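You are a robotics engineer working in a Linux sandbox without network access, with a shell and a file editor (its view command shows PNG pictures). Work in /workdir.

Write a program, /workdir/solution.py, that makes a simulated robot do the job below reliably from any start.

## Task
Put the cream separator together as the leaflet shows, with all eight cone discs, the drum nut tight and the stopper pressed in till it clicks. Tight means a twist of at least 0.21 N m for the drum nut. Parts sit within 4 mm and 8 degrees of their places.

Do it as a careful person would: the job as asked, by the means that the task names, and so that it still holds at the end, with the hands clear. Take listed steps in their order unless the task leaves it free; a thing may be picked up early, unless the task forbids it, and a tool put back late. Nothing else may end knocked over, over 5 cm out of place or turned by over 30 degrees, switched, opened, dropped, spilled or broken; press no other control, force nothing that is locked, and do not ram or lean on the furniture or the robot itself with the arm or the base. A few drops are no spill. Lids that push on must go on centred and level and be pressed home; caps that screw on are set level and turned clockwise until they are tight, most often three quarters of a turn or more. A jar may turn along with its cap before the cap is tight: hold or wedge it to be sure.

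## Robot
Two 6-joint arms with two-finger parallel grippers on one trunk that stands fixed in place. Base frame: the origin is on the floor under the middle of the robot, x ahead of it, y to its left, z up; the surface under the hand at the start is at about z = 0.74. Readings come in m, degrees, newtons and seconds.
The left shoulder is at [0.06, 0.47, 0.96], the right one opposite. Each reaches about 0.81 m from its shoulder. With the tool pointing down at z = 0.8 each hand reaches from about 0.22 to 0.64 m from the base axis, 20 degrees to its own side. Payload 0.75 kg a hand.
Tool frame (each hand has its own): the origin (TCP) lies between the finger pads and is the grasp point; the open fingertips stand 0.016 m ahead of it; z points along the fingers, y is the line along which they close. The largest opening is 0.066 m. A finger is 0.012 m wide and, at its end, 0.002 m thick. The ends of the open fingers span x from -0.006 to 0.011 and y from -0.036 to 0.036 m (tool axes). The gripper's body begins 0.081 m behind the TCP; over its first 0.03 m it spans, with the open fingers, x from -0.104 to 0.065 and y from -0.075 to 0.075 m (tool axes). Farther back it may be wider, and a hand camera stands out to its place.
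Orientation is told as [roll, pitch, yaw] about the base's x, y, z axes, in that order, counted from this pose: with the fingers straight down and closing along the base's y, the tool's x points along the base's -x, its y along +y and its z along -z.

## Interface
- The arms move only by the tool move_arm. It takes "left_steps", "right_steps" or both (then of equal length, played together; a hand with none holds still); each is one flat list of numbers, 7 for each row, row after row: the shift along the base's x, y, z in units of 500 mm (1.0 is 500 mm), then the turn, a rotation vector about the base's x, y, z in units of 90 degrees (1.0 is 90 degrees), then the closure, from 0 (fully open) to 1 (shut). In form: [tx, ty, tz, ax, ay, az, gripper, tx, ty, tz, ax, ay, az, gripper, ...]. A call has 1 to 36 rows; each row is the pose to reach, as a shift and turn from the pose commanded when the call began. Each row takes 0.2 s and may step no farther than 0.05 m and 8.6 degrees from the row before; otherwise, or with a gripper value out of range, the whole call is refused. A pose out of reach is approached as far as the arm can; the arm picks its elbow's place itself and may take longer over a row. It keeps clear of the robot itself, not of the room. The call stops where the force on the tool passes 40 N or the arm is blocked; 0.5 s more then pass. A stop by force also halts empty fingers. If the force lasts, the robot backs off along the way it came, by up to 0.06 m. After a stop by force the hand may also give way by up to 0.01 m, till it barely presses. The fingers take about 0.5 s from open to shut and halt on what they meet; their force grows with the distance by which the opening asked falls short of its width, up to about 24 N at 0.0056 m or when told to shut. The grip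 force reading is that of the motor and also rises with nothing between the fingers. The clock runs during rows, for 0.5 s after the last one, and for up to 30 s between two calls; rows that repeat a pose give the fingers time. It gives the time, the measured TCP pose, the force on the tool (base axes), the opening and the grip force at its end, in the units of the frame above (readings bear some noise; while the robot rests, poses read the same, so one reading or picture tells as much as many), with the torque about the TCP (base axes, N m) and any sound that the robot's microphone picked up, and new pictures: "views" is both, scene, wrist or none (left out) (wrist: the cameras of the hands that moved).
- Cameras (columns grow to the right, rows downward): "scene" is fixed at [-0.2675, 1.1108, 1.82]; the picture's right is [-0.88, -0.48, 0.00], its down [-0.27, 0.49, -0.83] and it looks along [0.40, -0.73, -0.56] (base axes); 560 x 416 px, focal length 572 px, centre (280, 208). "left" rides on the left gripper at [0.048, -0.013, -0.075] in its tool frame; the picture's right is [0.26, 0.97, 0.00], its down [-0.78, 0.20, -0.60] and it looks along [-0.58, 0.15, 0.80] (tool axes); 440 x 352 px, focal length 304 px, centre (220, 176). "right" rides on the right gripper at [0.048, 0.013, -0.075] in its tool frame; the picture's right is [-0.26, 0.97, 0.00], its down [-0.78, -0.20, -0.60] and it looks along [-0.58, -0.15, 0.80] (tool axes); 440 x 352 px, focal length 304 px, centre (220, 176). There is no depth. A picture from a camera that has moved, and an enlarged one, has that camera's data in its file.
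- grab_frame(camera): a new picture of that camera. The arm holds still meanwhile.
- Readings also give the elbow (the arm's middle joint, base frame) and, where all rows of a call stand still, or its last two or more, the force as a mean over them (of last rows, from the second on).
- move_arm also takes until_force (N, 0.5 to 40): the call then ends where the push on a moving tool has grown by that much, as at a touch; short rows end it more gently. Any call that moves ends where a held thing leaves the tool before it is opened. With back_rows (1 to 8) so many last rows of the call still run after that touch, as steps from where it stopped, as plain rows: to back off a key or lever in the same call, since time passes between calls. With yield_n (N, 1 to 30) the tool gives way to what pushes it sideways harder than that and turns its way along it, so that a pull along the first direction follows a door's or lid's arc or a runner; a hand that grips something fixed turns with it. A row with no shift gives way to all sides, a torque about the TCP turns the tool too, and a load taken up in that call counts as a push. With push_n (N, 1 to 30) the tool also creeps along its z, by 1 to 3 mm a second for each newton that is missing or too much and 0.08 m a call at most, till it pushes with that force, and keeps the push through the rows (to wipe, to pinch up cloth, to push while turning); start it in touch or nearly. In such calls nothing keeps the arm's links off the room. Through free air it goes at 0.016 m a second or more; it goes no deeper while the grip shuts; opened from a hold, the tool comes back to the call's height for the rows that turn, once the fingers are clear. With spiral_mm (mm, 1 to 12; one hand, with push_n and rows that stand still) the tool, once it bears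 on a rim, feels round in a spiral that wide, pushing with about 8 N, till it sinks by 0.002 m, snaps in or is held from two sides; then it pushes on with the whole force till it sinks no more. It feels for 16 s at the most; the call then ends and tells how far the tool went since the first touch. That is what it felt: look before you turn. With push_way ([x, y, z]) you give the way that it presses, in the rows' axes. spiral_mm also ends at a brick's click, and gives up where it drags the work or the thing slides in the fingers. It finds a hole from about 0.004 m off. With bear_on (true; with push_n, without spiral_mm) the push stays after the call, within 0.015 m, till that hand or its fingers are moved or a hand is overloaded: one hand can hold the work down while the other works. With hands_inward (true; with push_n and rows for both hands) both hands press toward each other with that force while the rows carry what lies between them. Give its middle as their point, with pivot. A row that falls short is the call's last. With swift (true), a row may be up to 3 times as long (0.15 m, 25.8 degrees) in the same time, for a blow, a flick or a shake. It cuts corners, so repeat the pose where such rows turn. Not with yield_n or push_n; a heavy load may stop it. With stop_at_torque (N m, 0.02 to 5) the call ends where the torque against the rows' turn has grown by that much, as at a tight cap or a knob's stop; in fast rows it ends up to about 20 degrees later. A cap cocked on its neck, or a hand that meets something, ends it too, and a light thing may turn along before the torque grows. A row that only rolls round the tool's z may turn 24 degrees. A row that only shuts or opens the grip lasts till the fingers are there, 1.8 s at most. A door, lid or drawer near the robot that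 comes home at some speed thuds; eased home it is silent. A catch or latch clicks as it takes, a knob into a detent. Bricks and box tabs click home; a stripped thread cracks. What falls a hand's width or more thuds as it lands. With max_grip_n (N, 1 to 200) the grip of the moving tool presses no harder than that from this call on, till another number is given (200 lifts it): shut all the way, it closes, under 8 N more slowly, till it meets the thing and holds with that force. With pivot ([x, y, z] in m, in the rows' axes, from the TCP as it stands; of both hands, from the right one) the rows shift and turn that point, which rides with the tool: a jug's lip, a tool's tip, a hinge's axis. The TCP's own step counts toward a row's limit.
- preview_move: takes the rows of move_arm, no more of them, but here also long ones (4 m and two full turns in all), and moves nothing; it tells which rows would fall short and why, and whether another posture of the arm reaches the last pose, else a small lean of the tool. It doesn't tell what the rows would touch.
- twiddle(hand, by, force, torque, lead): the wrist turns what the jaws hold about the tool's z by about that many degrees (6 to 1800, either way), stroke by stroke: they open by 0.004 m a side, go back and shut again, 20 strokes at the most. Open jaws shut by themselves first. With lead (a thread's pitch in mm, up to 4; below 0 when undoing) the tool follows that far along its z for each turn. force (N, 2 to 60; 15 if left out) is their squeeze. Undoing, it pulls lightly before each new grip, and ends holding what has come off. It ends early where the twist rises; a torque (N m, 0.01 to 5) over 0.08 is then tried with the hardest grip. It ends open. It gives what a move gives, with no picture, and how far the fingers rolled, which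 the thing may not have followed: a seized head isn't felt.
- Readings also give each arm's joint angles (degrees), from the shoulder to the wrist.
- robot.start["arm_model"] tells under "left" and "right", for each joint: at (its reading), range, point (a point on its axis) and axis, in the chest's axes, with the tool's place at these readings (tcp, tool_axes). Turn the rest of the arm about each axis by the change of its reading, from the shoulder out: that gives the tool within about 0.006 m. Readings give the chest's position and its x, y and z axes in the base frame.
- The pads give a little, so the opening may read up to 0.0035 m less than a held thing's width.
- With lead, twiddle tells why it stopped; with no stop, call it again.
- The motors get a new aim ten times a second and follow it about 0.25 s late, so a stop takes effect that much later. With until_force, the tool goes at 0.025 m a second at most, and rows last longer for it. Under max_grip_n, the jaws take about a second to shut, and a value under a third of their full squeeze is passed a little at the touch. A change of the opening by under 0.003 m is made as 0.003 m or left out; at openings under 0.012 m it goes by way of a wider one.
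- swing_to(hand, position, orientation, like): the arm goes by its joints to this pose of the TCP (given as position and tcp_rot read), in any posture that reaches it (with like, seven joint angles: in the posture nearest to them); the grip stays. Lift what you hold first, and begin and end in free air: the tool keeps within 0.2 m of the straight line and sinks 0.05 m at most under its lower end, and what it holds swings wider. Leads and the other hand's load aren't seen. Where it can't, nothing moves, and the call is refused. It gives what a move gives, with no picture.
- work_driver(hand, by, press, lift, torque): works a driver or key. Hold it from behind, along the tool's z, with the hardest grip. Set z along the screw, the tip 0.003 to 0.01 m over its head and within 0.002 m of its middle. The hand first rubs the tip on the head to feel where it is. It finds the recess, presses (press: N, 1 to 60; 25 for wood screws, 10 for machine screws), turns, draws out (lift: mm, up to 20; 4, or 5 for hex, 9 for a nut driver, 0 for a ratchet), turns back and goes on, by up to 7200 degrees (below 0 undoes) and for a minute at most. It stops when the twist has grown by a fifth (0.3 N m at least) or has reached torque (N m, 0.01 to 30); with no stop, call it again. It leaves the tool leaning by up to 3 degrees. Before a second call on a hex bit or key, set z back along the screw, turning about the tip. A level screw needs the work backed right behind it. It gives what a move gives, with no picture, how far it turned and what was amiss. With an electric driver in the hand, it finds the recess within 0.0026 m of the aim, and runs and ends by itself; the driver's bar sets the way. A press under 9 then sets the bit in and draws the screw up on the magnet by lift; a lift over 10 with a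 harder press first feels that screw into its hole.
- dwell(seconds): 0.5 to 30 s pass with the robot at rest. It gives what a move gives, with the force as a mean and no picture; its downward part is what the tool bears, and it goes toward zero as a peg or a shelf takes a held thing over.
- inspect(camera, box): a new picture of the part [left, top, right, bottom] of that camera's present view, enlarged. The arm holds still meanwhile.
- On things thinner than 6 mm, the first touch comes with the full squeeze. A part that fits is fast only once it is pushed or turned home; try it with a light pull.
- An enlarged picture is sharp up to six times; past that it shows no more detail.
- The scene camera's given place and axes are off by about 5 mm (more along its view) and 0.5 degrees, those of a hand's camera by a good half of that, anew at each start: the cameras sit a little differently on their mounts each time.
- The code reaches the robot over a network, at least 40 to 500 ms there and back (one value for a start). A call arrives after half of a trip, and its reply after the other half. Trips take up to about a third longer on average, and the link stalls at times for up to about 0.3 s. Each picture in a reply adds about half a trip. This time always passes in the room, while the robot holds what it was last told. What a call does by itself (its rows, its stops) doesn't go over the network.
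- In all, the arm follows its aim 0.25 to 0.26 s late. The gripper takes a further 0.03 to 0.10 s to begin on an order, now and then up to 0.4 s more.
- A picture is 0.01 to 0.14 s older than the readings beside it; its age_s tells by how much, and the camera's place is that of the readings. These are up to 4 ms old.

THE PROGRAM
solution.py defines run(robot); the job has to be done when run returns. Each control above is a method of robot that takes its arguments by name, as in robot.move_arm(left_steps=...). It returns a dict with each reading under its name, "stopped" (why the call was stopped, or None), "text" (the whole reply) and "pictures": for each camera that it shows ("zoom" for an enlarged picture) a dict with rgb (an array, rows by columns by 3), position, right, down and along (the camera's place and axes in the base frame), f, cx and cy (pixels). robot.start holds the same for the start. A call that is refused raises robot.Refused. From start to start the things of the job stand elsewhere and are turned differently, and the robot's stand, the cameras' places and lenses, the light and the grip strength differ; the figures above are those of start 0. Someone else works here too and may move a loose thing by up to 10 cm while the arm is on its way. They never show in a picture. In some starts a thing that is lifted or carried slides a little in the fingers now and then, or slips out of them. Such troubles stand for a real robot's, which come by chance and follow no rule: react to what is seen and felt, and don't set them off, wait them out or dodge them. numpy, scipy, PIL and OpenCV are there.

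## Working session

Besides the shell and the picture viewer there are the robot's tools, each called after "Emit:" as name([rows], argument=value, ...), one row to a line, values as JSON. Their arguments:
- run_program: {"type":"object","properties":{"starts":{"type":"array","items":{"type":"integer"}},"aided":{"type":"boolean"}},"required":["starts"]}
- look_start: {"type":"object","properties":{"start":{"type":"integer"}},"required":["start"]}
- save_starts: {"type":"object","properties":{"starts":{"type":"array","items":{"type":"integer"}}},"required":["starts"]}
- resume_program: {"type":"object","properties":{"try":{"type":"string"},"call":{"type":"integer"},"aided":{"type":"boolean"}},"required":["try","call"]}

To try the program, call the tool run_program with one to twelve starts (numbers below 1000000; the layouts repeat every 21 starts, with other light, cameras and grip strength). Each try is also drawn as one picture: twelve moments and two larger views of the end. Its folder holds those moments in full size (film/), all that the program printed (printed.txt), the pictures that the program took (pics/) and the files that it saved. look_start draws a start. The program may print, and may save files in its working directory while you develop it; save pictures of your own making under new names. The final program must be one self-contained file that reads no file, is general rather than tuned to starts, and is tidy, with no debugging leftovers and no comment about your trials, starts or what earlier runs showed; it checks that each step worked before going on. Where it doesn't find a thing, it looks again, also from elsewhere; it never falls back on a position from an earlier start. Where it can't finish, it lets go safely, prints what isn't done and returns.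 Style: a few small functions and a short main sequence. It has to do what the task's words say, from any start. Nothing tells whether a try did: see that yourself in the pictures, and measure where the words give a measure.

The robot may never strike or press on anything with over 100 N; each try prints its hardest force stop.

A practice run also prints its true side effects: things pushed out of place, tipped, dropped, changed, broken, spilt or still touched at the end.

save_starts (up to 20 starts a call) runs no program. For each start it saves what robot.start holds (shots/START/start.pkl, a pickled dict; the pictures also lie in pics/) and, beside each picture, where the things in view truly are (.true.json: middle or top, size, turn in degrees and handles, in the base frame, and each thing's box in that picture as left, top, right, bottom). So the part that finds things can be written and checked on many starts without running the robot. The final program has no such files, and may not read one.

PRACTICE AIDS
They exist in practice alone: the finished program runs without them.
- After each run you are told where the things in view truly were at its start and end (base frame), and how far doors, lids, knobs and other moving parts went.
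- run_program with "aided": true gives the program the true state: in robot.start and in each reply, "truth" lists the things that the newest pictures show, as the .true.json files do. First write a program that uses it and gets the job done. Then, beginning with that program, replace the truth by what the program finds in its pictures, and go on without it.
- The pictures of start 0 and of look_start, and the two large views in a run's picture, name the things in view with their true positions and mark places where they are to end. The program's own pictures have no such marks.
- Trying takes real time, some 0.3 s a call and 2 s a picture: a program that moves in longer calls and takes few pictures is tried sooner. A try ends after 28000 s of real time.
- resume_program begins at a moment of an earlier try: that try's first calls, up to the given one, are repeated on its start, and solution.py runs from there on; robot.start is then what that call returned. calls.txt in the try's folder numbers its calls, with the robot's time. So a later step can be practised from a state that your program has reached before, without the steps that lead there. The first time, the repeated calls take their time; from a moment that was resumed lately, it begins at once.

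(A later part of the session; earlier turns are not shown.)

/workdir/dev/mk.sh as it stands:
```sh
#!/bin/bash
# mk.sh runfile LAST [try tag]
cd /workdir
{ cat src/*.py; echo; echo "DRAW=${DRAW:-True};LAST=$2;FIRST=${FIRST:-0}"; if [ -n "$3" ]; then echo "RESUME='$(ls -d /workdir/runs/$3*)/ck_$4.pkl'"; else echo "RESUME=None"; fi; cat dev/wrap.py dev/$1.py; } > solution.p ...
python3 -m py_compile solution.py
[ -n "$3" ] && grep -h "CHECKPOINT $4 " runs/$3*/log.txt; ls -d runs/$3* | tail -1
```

```bash
cd /workdir; cat src/i_work.py src/j_job.py; cat dev/wrap.py dev/r1.py
```

```text
# ---------------------------------------------------------------- handling

STAGE, TIGHT = 12 * MM, 0.27
PECKS = [0 * X] * 2 + [radius * MM * heading(2.4 * i) for i, radius in enumerate(np.linspace(1, 3, 10))]


def grasp(thing, hold, height=0.0, turned=0.0):
    """The tool's pose for taking a thing, or so high over it and turned clockwise round it."""
    pose = thing.stance() @ hand_on(thing.kind, hold.tilt, hold.side, hold.taking - turned)
    return nudged(pose, (height + digging(pose, opening(thing.kind))) * Z)


def confirm(bench, thing, arm, shift):
    if not bench.look(arm, thing, shift, (0.5, 0.5, 3)):
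        raise Trouble(f"the {thing.name} is not where it was")


def close_on(bench, thing, hold):
    """Brings the open fingers, which are about a thing, to their exact place and shuts them."""
    arm, width = hold.arm, thing.kind.grip[3]
    confirm(bench, thing, arm, (2, 2, 0.5))
    pose = grasp(thing, hold)
    arm.settle(pose, (PAD, 0, TIP), 1 * MM, 0.8 * MM)
    arm.grip(0)
    if abs(arm.gap - width + 1.2 * MM) > min(3 * MM, 0.45 * width):
        raise Trouble(f"the fingers missed the {thing.name}")
    centred = apply(pose, (inverse(pose) @ arm.tool())[:3, 3] * [1, 0, 1])
    thing.suppose(inverse(frame(centred, arm.tool()[:3, :3])) @ thing.pose(), (0.7, 0.5, 0.7), (1, 1, 1), arm)


def take(bench, thing, hold):
    """Grips a thing."""
    arm, kind = hold.arm, thing.kind
    arm.grip(FULL_GAP)
    bench.go(arm, arm.joints_for(grasp(thing, hold, headroom(kind))))
    confirm(bench, thing, arm, (4, 4, 0.5))
    arm.closure = 1 - opening(kind) / FULL_GAP
    for height in (headroom(kind) - HOVER + 5 * MM, 0):
        arm.straight(grasp(thing, hold, height), step=8 * MM)
        arm.settle(grasp(thing, hold, height), (PAD, 0, TIP), 1 * MM, 2 * MM)
    close_on(bench, thing, hold)


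def measure_held(bench, thing):
    if thing.holder.gap < 0.4 * thing.kind.grip[3]:
        raise Trouble(f"the {thing.name} has slipped out")
    bench.look(thing.holder, thing, (1.5, 0.6, 2.5), (3, 4, 6 if thing.kind.grip[0] else 2))


def tool_for(thing, hold, level, offset=0 * X):
    """The tool's pose that has the held thing upright over its place, with the foot at this level."""
    local = thing.local()
    rotation = hand_on(thing.kind, hold.tilt, hold.side, hold.putting)[:3, :3]
    rotation = turn(np.cross(rotation @ local[:3, 2], Z)) @ rotation
    if hold.place.yaw is not None:
        rotation = turn((hold.place.yaw - bearing(rotation @ local[:3, 0])) * Z) @ rotation
    rotation = turn(hold.place.slant * heading(hold.putting - np.pi / 2)) @ rotation
    return frame(hold.place.at(level) + offset - rotation @ local[:3, 3], rotation)


def twist(thing, hold, angle, level, **options):
    """Turns the held thing clockwise about its axis, aiming its foot at a level."""
    path, rows = [], max(round(abs(angle) / (6 * DEG)), 1)
    for _ in range(rows):
        hold.putting -= angle / rows
        path.append(hold.arm.joints_for(tool_for(thing, hold, level)))
    hold.arm.play(path, touching=True, **options)


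def descend(thing, hold, goal, offset=0 * X, press=0.0):
    """Lets a held thing down to a level in short stages, or till it catches."""
    arm = hold.arm
    while thing.level() > goal + 2 * MM:
        arm.settle(tool_for(thing, hold, thing.level(), offset), thing.local()[:3, 3], upward=3 * MM, tries=2)
        level = thing.level()
        aim = max(level - STAGE, goal - press)
        arm.straight(tool_for(thing, hold, aim, offset), step=4 * MM)
        if level - thing.level() < 0.3 * (level - aim):
            return


def bring(bench, thing, hold):
    """Lifts a gripped thing and carries it to just over where its close fit begins."""
    arm, place = hold.arm, hold.place
    if place.has(thing):
        arm.straight(tool_for(thing, hold, thing.highest() + 1 * MM + thing.kind.radius * place.slant), step=3 * MM)
        return
    around = [other.level() + other.kind.height for other in bench.things
              if other is not thing and np.linalg.norm((other.place() - thing.place())[:2]) < 0.03]
    arm.rise(arm.tool()[2, 3] + max([thing.level(), *around]) - thing.level() + HOVER)
    thing.stand = None
    measure_held(bench, thing)
    bench.go(arm, arm.joints_for(tool_for(thing, hold, place.top + HOVER)))
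    measure_held(bench, thing)
    arm.straight(tool_for(thing, hold, place.top + 7 * MM + 0.5 * thing.kind.radius * place.slant), step=6 * MM)
    descend(thing, hold, max(place.entry, place.seat) + 6 * MM)


def lower(bench, thing, hold):
    """Lets a held thing down into its place. Where it catches, it is lifted a little and tried again just beside."""
    arm, place = hold.arm, hold.place
    goal, mouth, level = place.release or place.seat, max(place.entry, place.seat), thing.level()
    level = max(level - 2 * MM, mouth + 4 * MM) if level > mouth - 2 * MM else level
    for offset in PECKS:
        measure_held(bench, thing)
        arm.settle(tool_for(thing, hold, level, offset), thing.local()[:3, 3], 0.5 * MM, 2 * MM, tries=6)
        descend(thing, hold, goal, offset, (1 if place.release else 4) * MM)
        if place.twist and not place.fasten:
            find_key(thing, hold)
        arm.ease()
        measure_held(bench, thing)
        if thing.highest() < goal + 4.5 * MM:
            return
        level = thing.highest() + 4 * MM
        arm.straight(tool_for(thing, hold, level + 3 * MM, offset), step=4 * MM)
    raise Trouble(f"the {thing.name} does not go into its place")


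def nest(bench, thing, hold):
    """Dips the ring's low edge into the drum base and brings it close to the wall, so that the rest can follow."""
    arm, place, uphill = hold.arm, hold.place, heading(hold.putting)
    for shift, level in ((3, place.entry + 3 * MM), (2, place.release), (-1, place.release)):
        measure_held(bench, thing)
        pose = tool_for(thing, hold, level, shift * MM * uphill)
        if shift > 0:
            arm.straight(pose, step=3 * MM)
        arm.settle(pose, thing.local()[:3, 3], 0.5 * MM, 1 * MM)


def tuck(bench, thing, place):
    """Wipes the ring's high side off the wall of the drum base, inwards with the shut fingertips."""
    arm, kind, high = bench.right, thing.kind, bearing(-thing.pose()[:3, 2])
    stance = frame(place.at(place.release - 3 * MM))
    costs = hold_costs(arm, kind, stance, HOVER, 0, bench.points(without=thing))
    costs += 20 * wrap(AZIMUTHS + np.array([[90], [-90]]) * DEG - high) ** 2
    i, j, k = np.unravel_index(costs.argmin(), costs.shape)
    hand, outward = hand_on(kind, TILTS[i], (1, -1)[j], AZIMUTHS[k]), heading(AZIMUTHS[k] + (90, -90)[j] * DEG)
    bench.go(arm, arm.joints_for(nudged(stance @ hand, 25 * MM * Z)))
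    bench.look(arm, thing, (1, 1, 1), (2, 2, 1))
    arm.grip(0)
    for shift, height in ((6.5, 7), (6.5, 0), (-1, 0), (-1, 25)):
        pose = frame(place.at(place.release + (height - 3) * MM) + shift * MM * outward) @ hand
        arm.straight(pose, step=3 * MM, touching=not height)
        if height == 7:
            arm.settle(pose, (PAD, 0, TIP))
    arm.grip(FULL_GAP)
    expect(thing, place)
    if not bench.inspect(thing):
        bench.search(thing)


def find_key(thing, hold):
    """Turns the drum base on the square spindle till it drops."""
    start, seat = hold.putting, hold.place.seat
    while thing.level() > seat + 4 * MM and start - hold.putting < hold.place.twist:
        twist(thing, hold, 16 * DEG, seat)
    if thing.level() > seat + 4 * MM:
        twist(thing, hold, hold.putting - start, hold.place.top + 4 * MM)
    elif hold.putting != start:
        twist(thing, hold, -8 * DEG, seat - 5 * MM)


def regrip(bench, thing, hold):
    """Opens the fingers on the nut, turns them back to where a stroke begins and grips it anew."""
    arm, level = hold.arm, thing.level()
    turned = (hold.taking - bearing(arm.tool()[:3, 1]) + 100 * DEG) % (2 * np.pi) - 10 * DEG
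    hold.putting = hold.taking - turned
    arm.straight(tool_for(thing, hold, level + 0.5 * MM), touching=True)
    thing.suppose(frame(thing.place()), (0.5, 0.5, 0.5))
    arm.grip(opening(thing.kind))
    parts = easing(abs(turned) / (7 * DEG))
    arm.play([arm.joints_for(grasp(thing, hold, 2 * MM, (1 - part) * turned)) for part in parts])
    arm.settle(grasp(thing, hold, 0.5 * MM), (PAD, 0, TIP), 1.5 * MM, 1.5 * MM, tries=2)
    close_on(bench, thing, hold)
    hold.putting = hold.taking


def tighten(bench, thing, hold):
    """Starts the nut on its thread and screws it down, till it stops the hand twice or the fingers long only slip on it."""
    place, stops, slipped = hold.place, 0, 0
    twist(thing, hold, place.twist, thing.level() - 3 * MM, stop_at_torque=TIGHT)
    let_go(hold.arm, thing, thing.level() + thing.kind.height)
    thing.suppose(frame(thing.place()), (1, 1, 1))
    best, stroke = longest_stroke(bench, thing, place)
    vars(hold).update(vars(best))
    take(bench, thing, hold)
    for _ in range(int(4500 * DEG / stroke)):
        level = thing.level()
        twist(thing, hold, stroke, max(level - 2 * MM, place.seat - 1 * MM), stop_at_torque=TIGHT)
        stops += bool(hold.arm.reply["stopped"]) and level < place.seat + 2.5 * MM
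        slipped += stroke * (level < place.seat + 1 * MM)
        if stops == 2 or slipped > 1100 * DEG:
            return
        regrip(bench, thing, hold)
    raise Trouble("the drum nut does not get tight")


def press(bench, thing, hold):
    """Pushes the stopper down till it clicks: in the fingers or, if they slip on it, with their tips on its knob."""
    arm, top = hold.arm, thing.kind.height * Z
    pose = tool_for(thing, hold, hold.place.seat)
    if arm.bear_down(pose, thing.local()[:3, 3]):
        return
    let_go(arm, thing, hold.place.seat + thing.kind.height - 10 * MM)
    expect(thing, hold.place)
    if bench.look(arm, thing, (1, 1, 1), (5, 5, 1)) and thing.lean() < 5 * DEG:
        tip = np.array([PAD + 4 * MM * np.sign(hold.tilt), 0, TIP])
        pose[:3, 3] += apply(thing.pose(), top) - apply(pose, tip)
        arm.grip(8 * MM)
        arm.straight(nudged(pose, 3 * MM * Z), step=4 * MM)
        arm.settle(nudged(pose, 3 * MM * Z), tip)
        if arm.bear_down(pose, tip):
            return
    raise Trouble("the stopper does not click")


def let_go(arm, thing, level):
    """Opens the fingers a little and lifts them to a level before they open fully."""
    arm.ease()
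    if arm.closure == 1:
        arm.grip(min(arm.gap + 10 * MM, FULL_GAP))
    thing.suppose(thing.pose(), (0.5, 0.5, 0.5), (0.3, 0.3, 2))
    arm.rise(TABLE + level + 35 * MM)
    arm.grip(FULL_GAP)


def put(bench, thing, hold):
    """Carries a gripped thing to its place, sets it in and lets go."""
    place = hold.place
    bring(bench, thing, hold)
    (nest if place.slant else lower)(bench, thing, hold)
    if place.fasten:
        place.fasten(bench, thing, hold)
    let_go(hold.arm, thing, max(place.top, place.seat + thing.kind.height))
    expect(thing, place)


def expect(thing, place):
    thing.suppose(frame(place.at(place.seat), turn(thing.yaw() * Z)), (0.5, 0.5, 0.5), (0.3, 0.3, 2))
    thing.stand = place.anchor if place.anchor.name == thing.kind.stand else None


def way_back(thing, hold):
    """The hold that returns a thing to where it is now."""
    place = place_on(thing.stand, thing.kind) if thing.stand else Place(mark(thing.place()), thing.level(), thing.level())
    return dataclasses.replace(hold, place=place, putting=hold.taking)


def move(bench, thing, hold, work=None):
    """Takes a thing to the hold's place, or works with it and puts it back, and tells whether that went as planned.

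    Either way the hands are empty afterwards, and the thing has been seen where it then is.
    """
    back, done = way_back(thing, hold), False
    try:
        take(bench, thing, hold)
        if work:
            bring(bench, thing, hold)
            work()
        put(bench, thing, back if work else hold)
        done = True
    except Trouble as trouble:
        print(trouble)
        arm = hold.arm
        if thing.holder and arm.gap > 0.4 * thing.kind.grip[3] and not hold.place.has(thing):
            with contextlib.suppress(Trouble):
                put(bench, thing, back)
        let_go(arm, thing, max(arm.tool()[2, 3] - TABLE + 20 * MM, thing.level() + thing.kind.height))
        below = [place for place in (hold.place, back.place) if place.aside(thing) < 30 * MM]
        expect(thing, [*below, Place(mark(thing.place()), 0)][0])
    seat = thing.level()
    if not bench.inspect(thing) or (thing.level() < seat - 2.3 * MM and not done):
        bench.search(thing)
    return done


def push(bench, later, thing):
    """Pushes a thing that no hand can get at along the table, with the stopper as a rod."""
    def stroke():
        arm, level = hold.arm, hold.place.seat
        arm.settle(tool_for(rod, hold, level), rod.local()[:3, 3], upward=1 * MM)
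        arm.straight(tool_for(rod, hold, level, way), step=3 * MM)
        thing.suppose(nudged(thing.pose(), way - (GAP - 6 * MM) * unit(way)), (3, 3, 0.5))
        arm.straight(tool_for(rod, hold, level, way - 6 * MM * unit(way)), step=3 * MM)
        arm.straight(tool_for(rod, hold, hold.place.top + HOVER, way - 6 * MM * unit(way)))

    rod = bench.named("stopper")[0]
    hold, way = plan_push(bench, later, thing, rod)
    if hold.cost == np.inf or rod is thing:
        return False
    move(bench, rod, hold, stroke)
    if not bench.inspect(thing, (6, 6, 0.5), (0.3, 0.3, 10)):
        bench.search(thing)
    return True


# ---------------------------------------------------------------- the job

@dataclass
class Step:
    """A step of the leaflet, in mm over the table and degrees from the crank's side; the fields are those of a place."""
    name: str
    onto: str
    entry: float
    seat: float
    release: float = 0
    yaw: float = None
    twist: float = 0
    slant: float = 0
    fasten: object = None

    def part(self, bench):
        return min(bench.named(self.name), key=lambda part: np.linalg.norm(part.place() - bench.right.shoulder))

    def place(self, bench):
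        anchor = next(part for part in bench.stack if part.name == self.onto)
        top = max(part.level() + part.kind.height for part in bench.stack)
        yaw = None if self.yaw is None else bench.stack[0].yaw() + self.yaw * DEG
        return Place(anchor, self.seat * MM, top, self.entry * MM, self.release * MM, yaw, self.twist * DEG,
                     self.slant * DEG, self.fasten)


DRUM = [Step("drum base", "housing", 122, 110.3, twist=108),
        Step("sealing ring", "drum base", 143, 118, 133.5, slant=20),
        Step("disc carrier", "drum base", 192, 118),
        *[Step("cone disc", "drum base", 163, 122 + 4 * i, max(138, 128 + 4 * i)) for i in range(8)],
        Step("necked disc", "drum base", 163, 154),
        Step("drum hood", "drum base", 135, 122),
        Step("drum nut", "drum base", 206, 197.5, 203, twist=72, fasten=tighten)]
COVERS = [Step("skim milk spout", "housing", 125, 114, yaw=125),
          Step("cream spout", "skim milk spout", 194, 186, yaw=-125),
          Step("float chamber", "cream spout", 219, 211.7),
          Step("float", "float chamber", 236, 224, 236),
          Step("bowl", "float chamber", 253, 246.3),
          Step("stopper", "bowl", 277, 259, 263.5, fasten=press)]


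def foreseen(bench, steps):
    """The bench as it will be after these steps."""
    later = copy.copy(bench)
    for step in steps:
        part, place = step.part(later), step.place(later)
        seated = Thing(step.name, frame(place.at(place.seat), turn((place.yaw or 0) * Z)), Filter())
        later.things, later.stack = [seated, *(thing for thing in later.things if thing is not part)], [*later.stack, seated]
    return later


def make_way(bench, steps, bearable):
    """Moves those parts to better places that would be hard to bring once the stack has grown."""
    for index, step in enumerate(steps):
        thing = step.part(bench)
        for _ in range(0 if thing.kind.stand else 4):
            later = foreseen(bench, steps[:index])
            waiting = plan(later, thing, step.place(later)).cost
            if waiting < bearable:
                break
            hold = relay(bench, later, thing, step.place(later))
            if hold.cost < min(waiting, 2 * HARD):
                move(bench, thing, hold)
            elif waiting < 2 * HARD or not push(bench, later, thing):
                break


def assemble(bench, step):
    """Puts a part in its place, and goes on till it is seen to sit there."""
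    for thing in [thing for thing in bench.things if thing.missed and thing not in bench.stack]:
        if not bench.inspect(thing):
            bench.search(thing)
    thing, place, fast = step.part(bench), step.place(bench), not step.fasten
    for _ in range(8):
        hold = plan(bench, thing, place)
        if place.slant and place.has(thing) and thing.level() < place.release - 5 * MM:
            with contextlib.suppress(Trouble):
                tuck(bench, thing, place)
        elif hold.cost < np.inf:
            fast |= move(bench, thing, hold) and hold.place is place
        elif not place.has(thing) and not push(bench, bench, thing):
            break
        if fast and (place.seats(thing) or place.has(thing) and hold.cost == np.inf):
            bench.stack.append(thing)
            return
    raise Trouble(f"the {thing.name} is not in its place")


def run(robot):
    bench = Bench(robot)
    try:
        bench.survey()
        make_way(bench, DRUM + COVERS, 2 * HARD - 3)
        for step in DRUM:
            assemble(bench, step)
        make_way(bench, COVERS, EASY)
        for step in COVERS:
            assemble(bench, step)
    except Trouble as trouble:
        print("Not finished:", trouble)
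    bench.park()

# ---- development wrapper
import pickle,time,os,sys,io
np.set_printoptions(precision=1,suppress=True,linewidth=200)
_L=open('log.txt','w');_N=[0];_T0=time.time();_VIEWS=[];_B=[None];_SEEN=set()
def log(*a): print(f'[{_N[0]}]',*a,file=_L,flush=True)
TN={'necked top disc':'necked disc','milk float':'float','milk tank':'bowl','tank stopper':'stopper'}
class _Robot:
    def __init__(s,r): s.r=r;s.start=r.start;s.Refused=r.Refused
    def __getattr__(s,n):
        f=getattr(s.r,n)
        def g(**k):
            _N[0]+=1
            try: rep=f(**k)
            except Exception as e:
                log('REFUSED',n,e);raise
            if k.get('push_n'): log('PUSH',k['push_n'],rep['right_position'],rep['right_ft_force'],rep['right_finger_gap'],[t['foot_top_z'] for t in rep.get('truth',[]) if 'stopper' in t['name']])
            if rep.get('stopped'): log('STOPPED',rep['stopped'])
            for key in rep:
                if 'sound' in key or 'heard' in key: log('SOUND',rep[key])
            t=' | '.join(l for l in rep['text'].split('\n') if l and not l.startswith(('left_','right_','chest','time_s','truth','picture','right joints','left joints')))
            if t not in _SEEN or any(w in t for w in('click','thud','crack','short')): _SEEN.add(t);log('TEXT',t[:400])
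            return rep
        return g
class _P(pickle.Pickler):
    def persistent_id(s,o):
        if isinstance(o,_Robot): return ('robot',)
        if isinstance(o,Kind): return ('kind',[n for n,k in KINDS.items() if k is o][0])
        if isinstance(o,type) and o.__name__ in('Bench','Arm','Thing','Filter','Hold','Step','Place','View','Fit'): return ('cls',o.__name__)
    def reducer_override(s,o):
        if type(o).__name__ in('Bench','Arm','Thing','Filter','Hold','Step','Place','View','Fit'):
            d=dict(o.__dict__)
            if 'reply' in d: d['reply']={k:v for k,v in d['reply'].items() if k!='pictures'}
            return object.__new__,(type(o),),d
        return NotImplemented
def _load(f,robot):
    class U(pickle.Unpickler):
        def persistent_load(s,p): return robot if p[0]=='robot' else KINDS[p[1]] if p[0]=='kind' else globals()[p[1]]
    r=U(open(f,'rb')).load()
    for t in r[0].things: t.__dict__.setdefault('missed',False)
    return r
def checkpoint(bench,tag,extra=None):
    pickle.dump(_SAG,open('sag.pkl','wb'))
    _P(open(f'ck_{tag}.pkl','wb')).dump((bench,_N[0],extra));log('CHECKPOINT',tag,f'{time.time()-_T0:.0f}s')
def _draw(view,things,scale=2):
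    im=cv2.resize(view.rgb[...,::-1],None,fx=scale,fy=scale,interpolation=cv2.INTER_CUBIC).copy()
    for t in things:
        if not t.kind.rims or not view.faces(t): continue
        P,_=view.outline(t,things)
        for u in view.project(P,view.camera())[::2]: cv2.circle(im,tuple(int(x) for x in np.round(((u+.5)*scale-.5)*16)),28 if t.holder else 18,(255,255,0) if t.holder else (0,255,0),-1,cv2.LINE_AA,4)
    return im
def _wrap(cls,name):
    def deco(w):
        f=getattr(cls,name) if cls else globals()[name]
        g=lambda *a,**k: w(f,*a,**k)
        if cls: setattr(cls,name,g)
        else: globals()[name]=g
    return deco
def _tilt(R): return np.array([R[0,2],R[1,2]])/DEG
def _rel(bench,t):
    p=t.pose();return f'{t.name} rel {((p[:3,3]-[*bench.stack[0].place()[:2],TABLE])/MM).round(1)} lean {_tilt(p).round(1)}' if bench.stack else ''
@_wrap(Bench,'measure')
def _(f,b,view,thing,*a,**k):
    fit=f(b,view,thing,*a,**k);_VIEWS.append((thing,fit));return fit
_CUR=[None]
@_wrap(Bench,'picture')
def _(f,b,arm):
    v=f(b,arm);_LV[0]=v
    if DRAW and _CUR[0]: _P(open(f'v_{_N[0]:04d}.pkl','wb')).dump((b,arm,arm.reply['pictures'][arm.name],*_CUR[0]))
    return v
_LV=[None]
@_wrap(Bench,'look')
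def _(f,b,arm,thing,*a,**k):
    _VIEWS.clear();_CUR[0]=(thing,a);p0=thing.local();ok=f(b,arm,thing,*a,**k);_CUR[0]=None;view=_LV[0];fit=Fit(view,thing,b.things)
    ch=np.concatenate([thing.local()[:3,3]-p0[:3,3],turn_between(p0,thing.local())])
    log('  look',arm.name[0],'held' if thing.holder else 'free','' if ok else 'BAD',f'sup {fit.support:.2f}/{fit.size:.0f} ch',(ch*[1e3,1e3,1e3,57,57,57]).round(1),_rel(b,thing),'|',' '.join(f'{t.name.split()[-1][:4]}:{x.support:.2f}/{x.size:.0f}/{x.surprise:.0f}' for t,x in _VIEWS if x.size>100 and not x.good(.5)))
    tr=arm.reply.get('truth')
    if tr:
        c=[t for t in tr if TN.get(t['name'],t['name'])==thing.name]
        if c:
            t=min(c,key=lambda t:np.linalg.norm(t['centre']-thing.place()-thing.kind.height/2*Z));log('     truth',t['centre'],t['foot_top_z'],'yaw',t['yaw'],'tilt',t['tilt'],'est',(thing.place()+thing.pose()[:3,2]*thing.kind.height/2).round(4).tolist(),round(thing.yaw()/DEG))
    if DRAW: cv2.imwrite(f'look_{_N[0]:04d}.jpg',_draw(view,b.things),[1,88])
    return ok
def print(*a,**k):
    if k.get('file') or _L is sys.stdout: return __import__('builtins').print(*a,**k)
    log('TROUBLE',*a)
@_wrap(Bench,'search')
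def _(f,b,t): log(' SEARCH',t.name,t.place().round(3).tolist());r=f(b,t);log(' FOUND',t.name,t.place().round(3).tolist());return r
@_wrap(Bench,'likeness')
def _(f,b,t,place,*a):
    r=f(b,t,place,*a)
    if b.stack and r[0]>.27: log('  likeness',r[1][:3,3].round(3).tolist(),round(np.degrees(np.arccos(min(r[1][2,2],1)))),round(r[0],2),a[-1])
    return r
@_wrap(None,'move')
def _(f,b,t,h,*a):
    log(' MOVE',t.name,t.place().round(3).tolist(),h.arm.name,f'cost {h.cost:.1f} tilt {h.tilt/DEG:.0f} side {h.side} az {h.taking/DEG:.0f} {h.putting/DEG:.0f} to {h.place.anchor.name} {h.place.anchor.place()[:2].round(3).tolist()}');r=f(b,t,h,*a)
    log(' MOVED',r,_rel(b,t),f'yaw {(t.yaw()-b.stack[0].yaw())/DEG:.0f} aside {h.place.aside(t)/MM:.1f} over {(t.highest()-h.place.seat)/MM:.1f}');return r
@_wrap(Arm,'settle')
def _(f,arm,pose,point=(0,0,0),*a,**k):
    e=lambda: (apply(arm.tool(),np.array(point))-apply(pose,np.array(point)))/MM
    e0=e();n=_N[0];r=f(arm,pose,point,*a,**k);log('  settle',e0,'->',e(),'rot',turn_between(pose,arm.tool())/DEG,'calls',_N[0]-n,'F',arm.reply[arm.name+'_ft_force']);return r
@_wrap(Arm,'straight')
def _(f,arm,pose,*a,**k):
    r=f(arm,pose,*a,**k);log('  straight to z',round((pose[2,3]-TABLE)/MM,1),'err',(arm.tool()[:3,3]-pose[:3,3])/MM,'F',arm.reply[arm.name+'_ft_force'],'gap',round(arm.gap/MM,1),_held(arm));return r
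@_wrap(Arm,'bear_down')
def _(f,arm,pose,point):
    s0=arm.send
    def send(*a,**k):
        r=s0(*a,**k);log('   PRESS at',(apply(arm.tool(),point)-apply(pose,point))/MM,'rot',turn_between(pose,arm.tool())/DEG,'F',arm.reply[arm.name+'_ft_force'],'gap',round(arm.gap/MM,1));return r
    arm.send=send
    try: return f(arm,pose,point)
    finally: del arm.send
@_wrap(Arm,'grip')
def _(f,arm,gap,*a,**k):
    p=arm.tool()[:3,3];r=f(arm,gap,*a,**k);log('  grip',round(gap/MM,1),'->',round(arm.gap/MM,1),arm.reply[arm.name+'_finger_force'],'moved',(arm.tool()[:3,3]-p)/MM);return r
@_wrap(Bench,'go')
def _(f,b,arm,goal,*a,**k):
    t=time.time();r=f(b,arm,goal,*a,**k);log('  go',arm.name,(goal/DEG).round(),'err',(arm.tool()[:3,3]-arm.tool(goal)[:3,3])/MM,f'{time.time()-t:.1f}s');return r
def _held(arm):
    return ' '.join(f'foot {t.level()/MM:.1f}' for t in (_B[0].things if _B[0] else []) if t.holder is arm)
@_wrap(None,'twist')
def _(f,thing,hold,*a,**k):
    r=f(thing,hold,*a,**k);arm=hold.arm;log('  twist az',round(hold.putting/DEG),'got',round(bearing(-arm.tool()[:3,0])/DEG),_held(arm),'F',arm.reply[arm.name+'_ft_force'],'M',arm.reply[arm.name+'_moment']);return r
_SAG=[]
@_wrap(Arm,'play')
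def _(f,arm,path,*a,**k):
    j0=arm.joints;r=f(arm,path,*a,**k);_SAG.append((arm.name,arm.aim,arm.joints,path[-1]-path[max(-4,-len(path))],path[-1]-j0));return r
STEPS=DRUM+COVERS
def devstart(robot):
    robot=_Robot(robot)
    if RESUME:
        bench,_N[0],extra=_load(RESUME,robot)
        pass
    else: bench,extra=Bench(robot),None
    _B[0]=bench
    return bench,extra
@_wrap(Bench,'tour')
def _(f,b,arm,*a):
    vs=f(b,arm,*a);_TOUR.extend((arm.name,v.joints,v.pic) for v in vs);pickle.dump((arm.robot.start,_TOUR),open('tour.pkl','wb'));return vs
_TOUR=[]
@_wrap(View,'__init__')
def _(f,v,arm,picture): f(v,arm,picture);v.pic=picture
def run(robot):
    bench,first=devstart(robot)
    try:
        if first is None:
            bench.survey();first=FIRST
            for t in bench.things: log(t.name,t.place().round(4).tolist(),round(bearing(t.pose()[:3,0])/DEG))
        for i in range(first,LAST):
            checkpoint(bench,i,i);log('STEP',i,STEPS[i].name)
            if i in (0,14): make_way(bench,*((COVERS,EASY) if i else (STEPS,2*HARD-3)))
            assemble(bench,STEPS[i])
        checkpoint(bench,LAST,LAST);log('ALL DONE')
    except Trouble as e: log('GAVE UP',e)
    bench.park()
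```

```bash
cd /workdir; DRAW=True dev/mk.sh r1 20; df -h /workdir | tail -1; cat dev/ev.sh
```

```text
runs/041_start8
/dev/vda        252G  7.3G   74G   9% /
#!/bin/bash
# ev.sh try [width] : events
grep -E "TROUBLE|GAVE|SEARCH|FOUND|STOPPED|SOUND|ALL DONE|MOVE|BAD|TUCK|thud|likeness" /workdir/runs/$1/log.txt | sed -e 's/  */ /g' -e 's/\[ /[/g' -e 's/; the commanded.*//' | cut -c1-${2:-150}
```

Emit:
run_program(starts=[3,10,12,17,2,6], aided=true)

```text
start 3: the program ran to its end; ended at 2596 s after 1142 calls; force stops 0; side effects: none; picture: runs/042_start3/film.png
truly, at the start (base frame, m): drum base middle [0.323, -0.112, 0.787], turned -78.0 degrees; sealing ring middle [0.333, -0.234, 0.754], turned -93.0 degrees; disc carrier middle [0.525, 0.259, 0.769], turned -107.0 degrees; cone disc middle [0.292, 0.261, 0.771], turned -85.0 degrees; cone disc middle [0.299, 0.175, 0.771], turned -85.0 degrees; cone disc middle [0.306, 0.09, 0.771], turned -85.0 degrees; cone disc middle [0.314, 0.004, 0.771], turned -85.0 degrees; cone disc middle [0.377, 0.268, 0.771], turned -85.0 degrees; cone disc middle [0.385, 0.183, 0.771], turned -85.0 degrees; cone disc middle [0.392, 0.097, 0.771], turned -85.0 degrees; cone disc middle [0.399, 0.011, 0.771], turned -85.0 degrees; necked top disc middle [0.637, 0.168, 0.759], turned -81.0 degrees; drum hood middle [0.523, 0.151, 0.777], turned 21.0 degrees; skim milk spout middle [0.322, -0.395, 0.779], turned -91.0 degrees; cream spout middle [0.497, -0.309, 0.756], turned 55.0 degrees; float chamber middle [0.47, -0.586, 0.76], turned 156.0 degrees
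truly, at the end (base frame, m): drum base middle [0.523, -0.15, 0.897], turned -1.0 degrees; drum hood middle [0.523, -0.15, 0.899], turned -6.0 degrees; skim milk spout middle [0.322, -0.395, 0.779], turned -91.0 degrees; cream spout middle [0.497, -0.309, 0.756], turned 55.0 degrees; float chamber middle [0.47, -0.586, 0.76], turned 156.0 degrees; milk float middle [0.53, 0.016, 0.749], turned -45.0 degrees; milk tank middle [0.74, -0.614, 0.785], turned 147.0 degrees; tank stopper middle [0.666, -0.306, 0.778], turned 87.0 degrees

start 10: the program ran to its end; ended at 1284 s after 693 calls; force stops 2, the hardest at 40 N; side effects: none; picture: runs/042_start10/film.png
truly, at the start (base frame, m): drum base middle [0.29, -0.007, 0.787], turned -144.0 degrees; sealing ring middle [0.342, -0.119, 0.754], turned -90.0 degrees; disc carrier middle [0.59, 0.064, 0.769], turned 10.0 degrees; cone disc middle [0.288, 0.375, 0.771], turned -94.0 degrees; cone disc middle [0.281, 0.289, 0.771], turned -94.0 degrees; cone disc middle [0.275, 0.204, 0.771], turned -94.0 degrees; cone disc middle [0.268, 0.118, 0.771], turned -94.0 degrees; cone disc middle [0.373, 0.369, 0.771], turned -94.0 degrees; cone disc middle [0.367, 0.283, 0.771], turned -94.0 degrees; cone disc middle [0.361, 0.197, 0.771], turned -94.0 degrees; cone disc middle [0.354, 0.111, 0.771], turned -94.0 degrees; necked top disc middle [0.573, 0.311, 0.759], turned 114.0 degrees; drum hood middle [0.474, 0.282, 0.777], turned -111.0 degrees; skim milk spout middle [0.285, -0.319, 0.779], turned -101.0 degrees; cream spout middle [0.532, -0.284, 0.756], turned -85.0 degrees; milk float middle [0.622, 0.175, 0.749], turned 47.0 degrees
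truly, at the end (base frame, m): drum hood middle [0.474, -0.051, 0.899], turned 103.0 degrees; skim milk spout middle [0.285, -0.319, 0.779], turned -101.0 degrees; cream spout middle [0.532, -0.284, 0.756], turned -85.0 degrees; float chamber middle [0.414, -0.53, 0.76], turned 134.0 degrees; milk float middle [0.622, 0.175, 0.749], turned 47.0 degrees; milk tank middle [0.728, -0.354, 0.785], turned -82.0 degrees; drum nut middle [0.588, -0.023, 0.746], turned 12.0 degrees; tank stopper middle [0.678, -0.172, 0.795], turned -110.0 degrees; drying board middle [0.321, 0.243, 0.762], turned -94.0 degrees

start 12: the program ran to its end; ended at 2637 s after 1511 calls; force stops 0; side effects: none; picture: runs/042_start12/film.png
truly, at the start (base frame, m): drum base middle [0.307, -0.152, 0.787], turned -101.0 degrees; sealing ring middle [0.372, -0.262, 0.754], turned -94.0 degrees; disc carrier middle [0.611, 0.086, 0.769], turned 126.0 degrees; cone disc middle [0.318, 0.236, 0.771], turned -88.0 degrees; cone disc middle [0.32, 0.15, 0.771], turned -88.0 degrees; cone disc middle [0.323, 0.064, 0.771], turned -88.0 degrees; cone disc middle [0.326, -0.022, 0.771], turned -88.0 degrees; cone disc middle [0.404, 0.238, 0.771], turned -88.0 degrees; cone disc middle [0.406, 0.152, 0.771], turned -88.0 degrees; cone disc middle [0.409, 0.066, 0.771], turned -88.0 degrees; cone disc middle [0.412, -0.02, 0.771], turned -88.0 degrees; necked top disc middle [0.55, -0.043, 0.759], turned -141.0 degrees; drum hood middle [0.524, 0.258, 0.777], turned -7.0 degrees; skim milk spout middle [0.338, -0.447, 0.779], turned -87.0 degrees; cream spout middle [0.494, -0.407, 0.756], turned -74.0 degrees; float chamber middle [0.38, -0.634, 0.76], turned 147.0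 degrees
truly, at the end (base frame, m): drum hood middle [0.522, -0.2, 0.899], turned -167.0 degrees; skim milk spout middle [0.5, -0.171, 0.893], turned 126.0 degrees; cream spout middle [0.507, -0.221, 0.942], turned -126.0 degrees; float chamber middle [0.522, -0.2, 0.972], turned -119.0 degrees; milk tank middle [0.522, -0.199, 1.031], turned 108.0 degrees; tank stopper middle [0.522, -0.199, 1.05], turned -79.0 degrees

start 17: the program ran to its end; ended at 2818 s after 1863 calls; force stops 0; side effects: none; picture: runs/042_start17/film.png
truly, at the start (base frame, m): drum base middle [0.393, -0.16, 0.787], turned -34.0 degrees; sealing ring middle [0.37, -0.283, 0.754], turned -83.0 degrees; disc carrier middle [0.625, 0.035, 0.769], turned -107.0 degrees; cone disc middle [0.304, 0.263, 0.771], turned -87.0 degrees; cone disc middle [0.308, 0.177, 0.771], turned -87.0 degrees; cone disc middle [0.312, 0.091, 0.771], turned -87.0 degrees; cone disc middle [0.39, 0.267, 0.771], turned -87.0 degrees; cone disc middle [0.394, 0.181, 0.771], turned -87.0 degrees; cone disc middle [0.398, 0.095, 0.771], turned -87.0 degrees; cone disc middle [0.401, 0.009, 0.771], turned -87.0 degrees; necked top disc middle [0.688, -0.141, 0.759], turned -91.0 degrees; drum hood middle [0.538, 0.197, 0.777], turned -85.0 degrees; skim milk spout middle [0.328, -0.436, 0.779], turned -79.0 degrees; cream spout middle [0.513, -0.416, 0.756], turned -59.0 degrees; float chamber middle [0.402, -0.627, 0.76], turned 28.0 degrees; milk float middle [0.629, 0.181, 0.749], turned -121.0 degrees
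truly, at the end (base frame, m): skim milk spout middle [0.503, -0.171, 0.893], turned 126.0 degrees; cream spout middle [0.51, -0.223, 0.942], turned -123.0 degrees; float chamber middle [0.524, -0.201, 0.972], turned 88.0 degrees; milk float middle [0.524, -0.2, 0.973], turned 134.0 degrees; milk tank middle [0.524, -0.201, 1.031], turned -9.0 degrees; tank stopper middle [0.524, -0.201, 1.05], turned -172.0 degrees; seal rest middle [0.369, -0.284, 0.746], turned 7.0 degrees

start 2: the program ran to its end; ended at 2198 s after 1253 calls; force stops 0; side effects: none; picture: runs/042_start2/film.png
truly, at the start (base frame, m): drum base middle [0.341, 0.004, 0.787], turned -39.0 degrees; sealing ring middle [0.26, -0.132, 0.754], turned -63.0 degrees; disc carrier middle [0.544, 0.066, 0.769], turned 147.0 degrees; cone disc middle [0.28, 0.397, 0.771], turned -94.0 degrees; cone disc middle [0.275, 0.311, 0.771], turned -94.0 degrees; cone disc middle [0.269, 0.225, 0.771], turned -94.0 degrees; cone disc middle [0.263, 0.139, 0.771], turned -94.0 degrees; cone disc middle [0.366, 0.391, 0.771], turned -94.0 degrees; cone disc middle [0.36, 0.305, 0.771], turned -94.0 degrees; cone disc middle [0.355, 0.219, 0.771], turned -94.0 degrees; cone disc middle [0.349, 0.134, 0.771], turned -94.0 degrees; necked top disc middle [0.501, 0.335, 0.759], turned 169.0 degrees; drum hood middle [0.478, 0.207, 0.777], turned 137.0 degrees; skim milk spout middle [0.285, -0.318, 0.779], turned -97.0 degrees; cream spout middle [0.476, -0.224, 0.756], turned -102.0 degrees; float chamber middle [0.449, -0.445, 0.76], turned 170.0 degrees
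truly, at the end (base frame, m): skim milk spout middle [0.453, -0.02, 0.893], turned 126.0 degrees; cream spout middle [0.461, -0.072, 0.942], turned -119.0 degrees; float chamber middle [0.475, -0.048, 0.972], turned -81.0 degrees; milk float middle [0.474, -0.05, 0.973], turned -54.0 degrees; milk tank middle [0.475, -0.049, 1.031], turned -68.0 degrees; tank stopper middle [0.475, -0.049, 1.05], turned -143.0 degrees; drying board middle [0.315, 0.265, 0.762], turned -94.0 degrees

start 6: the program ran to its end; ended at 2299 s after 1270 calls; force stops 0; side effects: none; picture: runs/042_start6/film.png
truly, at the start (base frame, m): drum base middle [0.326, -0.103, 0.787], turned -84.0 degrees; sealing ring middle [0.333, -0.22, 0.754], turned -104.0 degrees; disc carrier middle [0.588, -0.086, 0.769], turned 115.0 degrees; cone disc middle [0.247, 0.266, 0.771], turned -89.0 degrees; cone disc middle [0.248, 0.18, 0.771], turned -89.0 degrees; cone disc middle [0.249, 0.094, 0.771], turned -89.0 degrees; cone disc middle [0.251, 0.008, 0.771], turned -89.0 degrees; cone disc middle [0.333, 0.267, 0.771], turned -89.0 degrees; cone disc middle [0.334, 0.181, 0.771], turned -89.0 degrees; cone disc middle [0.335, 0.095, 0.771], turned -89.0 degrees; cone disc middle [0.337, 0.009, 0.771], turned -89.0 degrees; necked top disc middle [0.495, -0.014, 0.759], turned -1.0 degrees; drum hood middle [0.44, 0.189, 0.777], turned 71.0 degrees; skim milk spout middle [0.289, -0.422, 0.779], turned -66.0 degrees; cream spout middle [0.449, -0.359, 0.756], turned -88.0 degrees; float chamber middle [0.469, -0.621, 0.76], turned 59.0 degrees
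truly, at the end (base frame, m): skim milk spout middle [0.453, -0.12, 0.893], turned 125.0 degrees; cream spout middle [0.459, -0.171, 0.942], turned -125.0 degrees; milk float middle [0.474, -0.149, 0.973], turned 11.0 degrees; milk tank middle [0.475, -0.149, 1.031], turned 24.0 degrees; tank stopper middle [0.475, -0.149, 1.05], turned 172.0 degrees; stopper holder middle [0.564, -0.386, 0.757], turned -105.0 degrees
```

```bash
cd /workdir; for s in 3 10; do echo == $s; dev/ev.sh 042_start$s 150 | grep -v "^\[[0-9]*\] MOVED True" | tail -50; done
```

```text
== 3
[617] MOVE cone disc [0.382, 0.184, 0.762] left cost 4.1 tilt 0 side 1 az 324 0 to peg [0.313, 0.006]
[657] MOVE cone disc [0.314, 0.004, 0.764] right cost 1.5 tilt 10 side 1 az 84 60 to drum base [0.523, -0.148]
[697] MOVE cone disc [0.289, 0.261, 0.762] left cost 4.0 tilt -10 side 1 az 0 0 to peg [0.313, 0.005]
[735] MOVE cone disc [0.313, 0.005, 0.764] right cost 1.4 tilt 10 side 1 az 84 60 to drum base [0.523, -0.148]
[780] MOVE cone disc [0.374, 0.27, 0.762] left cost 3.9 tilt 0 side 1 az 0 0 to peg [0.313, 0.005]
[823] MOVE cone disc [0.313, 0.004, 0.764] right cost 1.3 tilt 10 side 1 az 84 12 to drum base [0.523, -0.148]
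[863] MOVE necked disc [0.635, 0.171, 0.738] left cost 4.7 tilt 20 side 1 az 312 288 to mark [0.34, -0.11]
[899] MOVE necked disc [0.339, -0.112, 0.741] right cost 0.8 tilt 10 side 1 az 84 48 to drum base [0.523, -0.148]
[940] MOVE drum hood [0.521, 0.153, 0.739] left cost 3.8 tilt 20 side 1 az 336 288 to mark [0.34, -0.11]
[971] MOVE drum hood [0.339, -0.109, 0.741] right cost 1.0 tilt 20 side 1 az 0 24 to drum base [0.523, -0.148]
[1029] MOVE stopper [0.66, -0.298, 0.751] right cost 13.2 tilt 38 side 1 az 48 12 to mark [0.649, -0.014]
[1032] look r free BAD sup 0.21/291 ch [-0. 0. -0. -0. 0. -0.] stopper rel [137.6 -149.6 10.9] lean [2.9 13.2] | 
[1032] TROUBLE the stopper is not where it was
[1037] MOVED False stopper rel [139.7 -151.6 5.7] lean [6.2 14.8] yaw -5 aside 286.2 over 3.4
[1039] MOVE stopper [0.662, -0.3, 0.746] right cost 12.8 tilt 38 side 1 az 36 12 to mark [0.65, -0.014]
[1042] look r free BAD sup 0.18/289 ch [0. 0. 0. 0. 0. 0.] stopper rel [139.7 -151.6 5.7] lean [6.2 14.8] | 
[1042] TROUBLE the stopper is not where it was
[1047] MOVED False stopper rel [139.2 -152.1 7.2] lean [4.3 11.5] yaw -6 aside 286.1 over 4.4
[1049] MOVE stopper [0.662, -0.3, 0.747] right cost 12.8 tilt 38 side 1 az 48 12 to mark [0.65, -0.014]
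[1052] look r free BAD sup 0.24/238 ch [0. 0. 0. 0. 0. 0.] stopper rel [139.3 -152.1 7.3] lean [4.3 11.5] | 
[1052] TROUBLE the stopper is not where it was
[1057] look r free BAD sup 0.15/260 ch [0. 0. 0. 0. 0. 0.] stopper rel [137.8 -152.1 4.7] lean [0. 0.] | 
[1059] look r free BAD sup 0.16/264 ch [0. 0. 0. 0. 0. 0.] stopper rel [137.8 -152.1 4.7] lean [0. 0.] | 
[1061] MOVED False stopper rel [141.3 -147.8 15.8] lean [-0.5 7.9] yaw -2 aside 281.8 over 12.6
[1063] MOVE stopper [0.664, -0.296, 0.756] right cost 13.1 tilt 38 side 1 az 48 12 to mark [0.649, -0.014]
[1067] look r free BAD sup 0.21/241 ch [0. 0. 0. 0. 0. 0.] stopper rel [141.3 -147.7 15.9] lean [-0.5 7.9] | 
[1067] TROUBLE the stopper is not where it was
[1072] MOVED False stopper rel [147.5 -156.7 12.2] lean [-1.2 17.2] yaw -1 aside 291.6 over 9.9
[1074] MOVE stopper [0.67, -0.305, 0.752] right cost 12.8 tilt 38 side 1 az 60 12 to mark [0.65, -0.014]
[1086] look r free BAD sup 0.08/311 ch [0. 0. 0. 0. 0. 0.] stopper rel [147. -159.7 11.4] lean [-1. 17.5] | 
[1086] TROUBLE the stopper is not where it was
[1091] MOVED False stopper rel [128.5 -151.4 11.6] lean [-18. -21.1] yaw -7 aside 285.2 over 10.5
[1093] MOVE stopper [0.651, -0.299, 0.752] right cost 13.1 tilt 38 side 1 az 288 12 to mark [0.65, -0.014]
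[1099] look r free BAD sup 0.09/307 ch [-0. -0. -0. 0. -0. -0.1] stopper rel [137.8 -129.5 10.6] lean [-18.9 -20.1] | 
[1099] TROUBLE the stopper is not where it was
[1104] look r free BAD sup 0.03/256 ch [0. 0. 0. 0. 0. 0.] stopper rel [137.9 -152.1 4.7] lean [0. 0.] | 
[1106] look r free BAD sup 0.21/191 ch [0. 0. 0. 0. 0. 0.] stopper rel [137.8 -152.1 4.7] lean [0. 0.] | 
[1108] MOVED False stopper rel [134.8 -154.8 4.4] lean [-23.1 -11.8] yaw -15 aside 288.5 over 3.0
[1110] MOVE stopper [0.657, -0.303, 0.744] right cost 13.2 tilt 38 side 1 az 120 12 to mark [0.65, -0.014]
[1114] look r free BAD sup 0.15/223 ch [0. -0. -0. 0. -0. 0.] stopper rel [134.7 -154.9 4.4] lean [-23.1 -11.8] | hous:0.45/1085/2 base:0.42/205/7
[1114] TROUBLE the stopper is not where it was
[1119] look r free BAD sup 0.02/252 ch [0. 0. 0. 0. 0. 0.] stopper rel [137.8 -152.2 4.7] lean [0. 0.] | 
[1121] look r free BAD sup 0.25/182 ch [0. 0. 0. 0. 0. 0.] stopper rel [137.8 -152.2 4.7] lean [0. 0.] | 
[1123] SEARCH stopper [0.656, -0.304, 0.742]
[1131] likeness [0.582, -0.132, 0.746] 86 0.3 False
[1131] likeness [0.696, -0.132, 0.746] 86 0.3 False
[1133] look r free BAD sup 0.26/300 ch [0. 0. 0. -0. 0. -0.] stopper rel [60.1 16.9 5.9] lean [-0.7 -57.2] | base:0.40/127/4 nut:0.38/143/1
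[1135] FOUND stopper [0.586, -0.126, 0.742]
[1135] MOVED False stopper rel [63.9 21.9 1.9] lean [0.3 -57.3] yaw -94 aside 128.5 over 3.8
[1137] GAVE UP the drum nut is not in its place
== 10
[46] MOVE drum base [0.289, -0.005, 0.74] right cost 1.5 tilt 30 side 1 az 96 96 to housing [0.472, -0.047]
[80] MOVE sealing ring [0.342, -0.117, 0.752] left cost 2.4 tilt 30 side 1 az 348 0 to drum base [0.471, -0.048]
[131] MOVE disc carrier [0.588, 0.068, 0.74] left cost 2.7 tilt 38 side 1 az 312 300 to drum base [0.471, -0.047]
[179] MOVE cone disc [0.266, 0.119, 0.762] left cost 2.6 tilt 30 side 1 az 216 312 to drum base [0.472, -0.046]
[240] MOVE cone disc [0.352, 0.113, 0.762] left cost 2.1 tilt 38 side 1 az 192 312 to drum base [0.472, -0.046]
[287] MOVE cone disc [0.272, 0.205, 0.762] left cost 2.8 tilt -30 side 1 az 348 108 to drum base [0.472, -0.046]
[336] MOVE cone disc [0.357, 0.199, 0.762] left cost 2.7 tilt -40 side 1 az 324 96 to drum base [0.472, -0.046]
[374] MOVE cone disc [0.277, 0.291, 0.762] left cost 2.6 tilt 30 side 1 az 216 312 to drum base [0.472, -0.046]
[418] MOVE cone disc [0.363, 0.285, 0.762] left cost 2.3 tilt 30 side 1 az 48 312 to drum base [0.472, -0.046]
[461] MOVE cone disc [0.283, 0.377, 0.762] left cost 2.0 tilt 30 side 1 az 240 312 to drum base [0.472, -0.046]
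[504] MOVE cone disc [0.368, 0.371, 0.762] left cost 1.5 tilt 38 side 1 az 240 288 to drum base [0.472, -0.046]
[562] MOVE necked disc [0.569, 0.316, 0.739] left cost 2.2 tilt 38 side 1 az 264 312 to drum base [0.472, -0.046]
[594] MOVE drum hood [0.469, 0.285, 0.739] left cost 2.2 tilt 38 side 1 az 96 312 to drum base [0.472, -0.046]
[644] MOVE drum nut [0.581, -0.017, 0.74] left cost 43.8 tilt 55 side 1 az 300 0 to drum base [0.472, -0.046]
[663] STOPPED stopped in row 5 (left hand): the force on the tool passed its limit at 40 N (the readings are from after the stop)
[663] TROUBLE the left arm stopped: stopped in row 5 (left hand): the force on the tool passed its limit at 40 N (the readings are from after the stop
[687] STOPPED stopped in row 4 (left hand): the force on the tool passed its limit at 40 N (the readings are from after the stop)
[687] GAVE UP the left arm stopped: stopped in row 4 (left hand): the force on the tool passed its limit at 40 N (the readings are from after the stop
```

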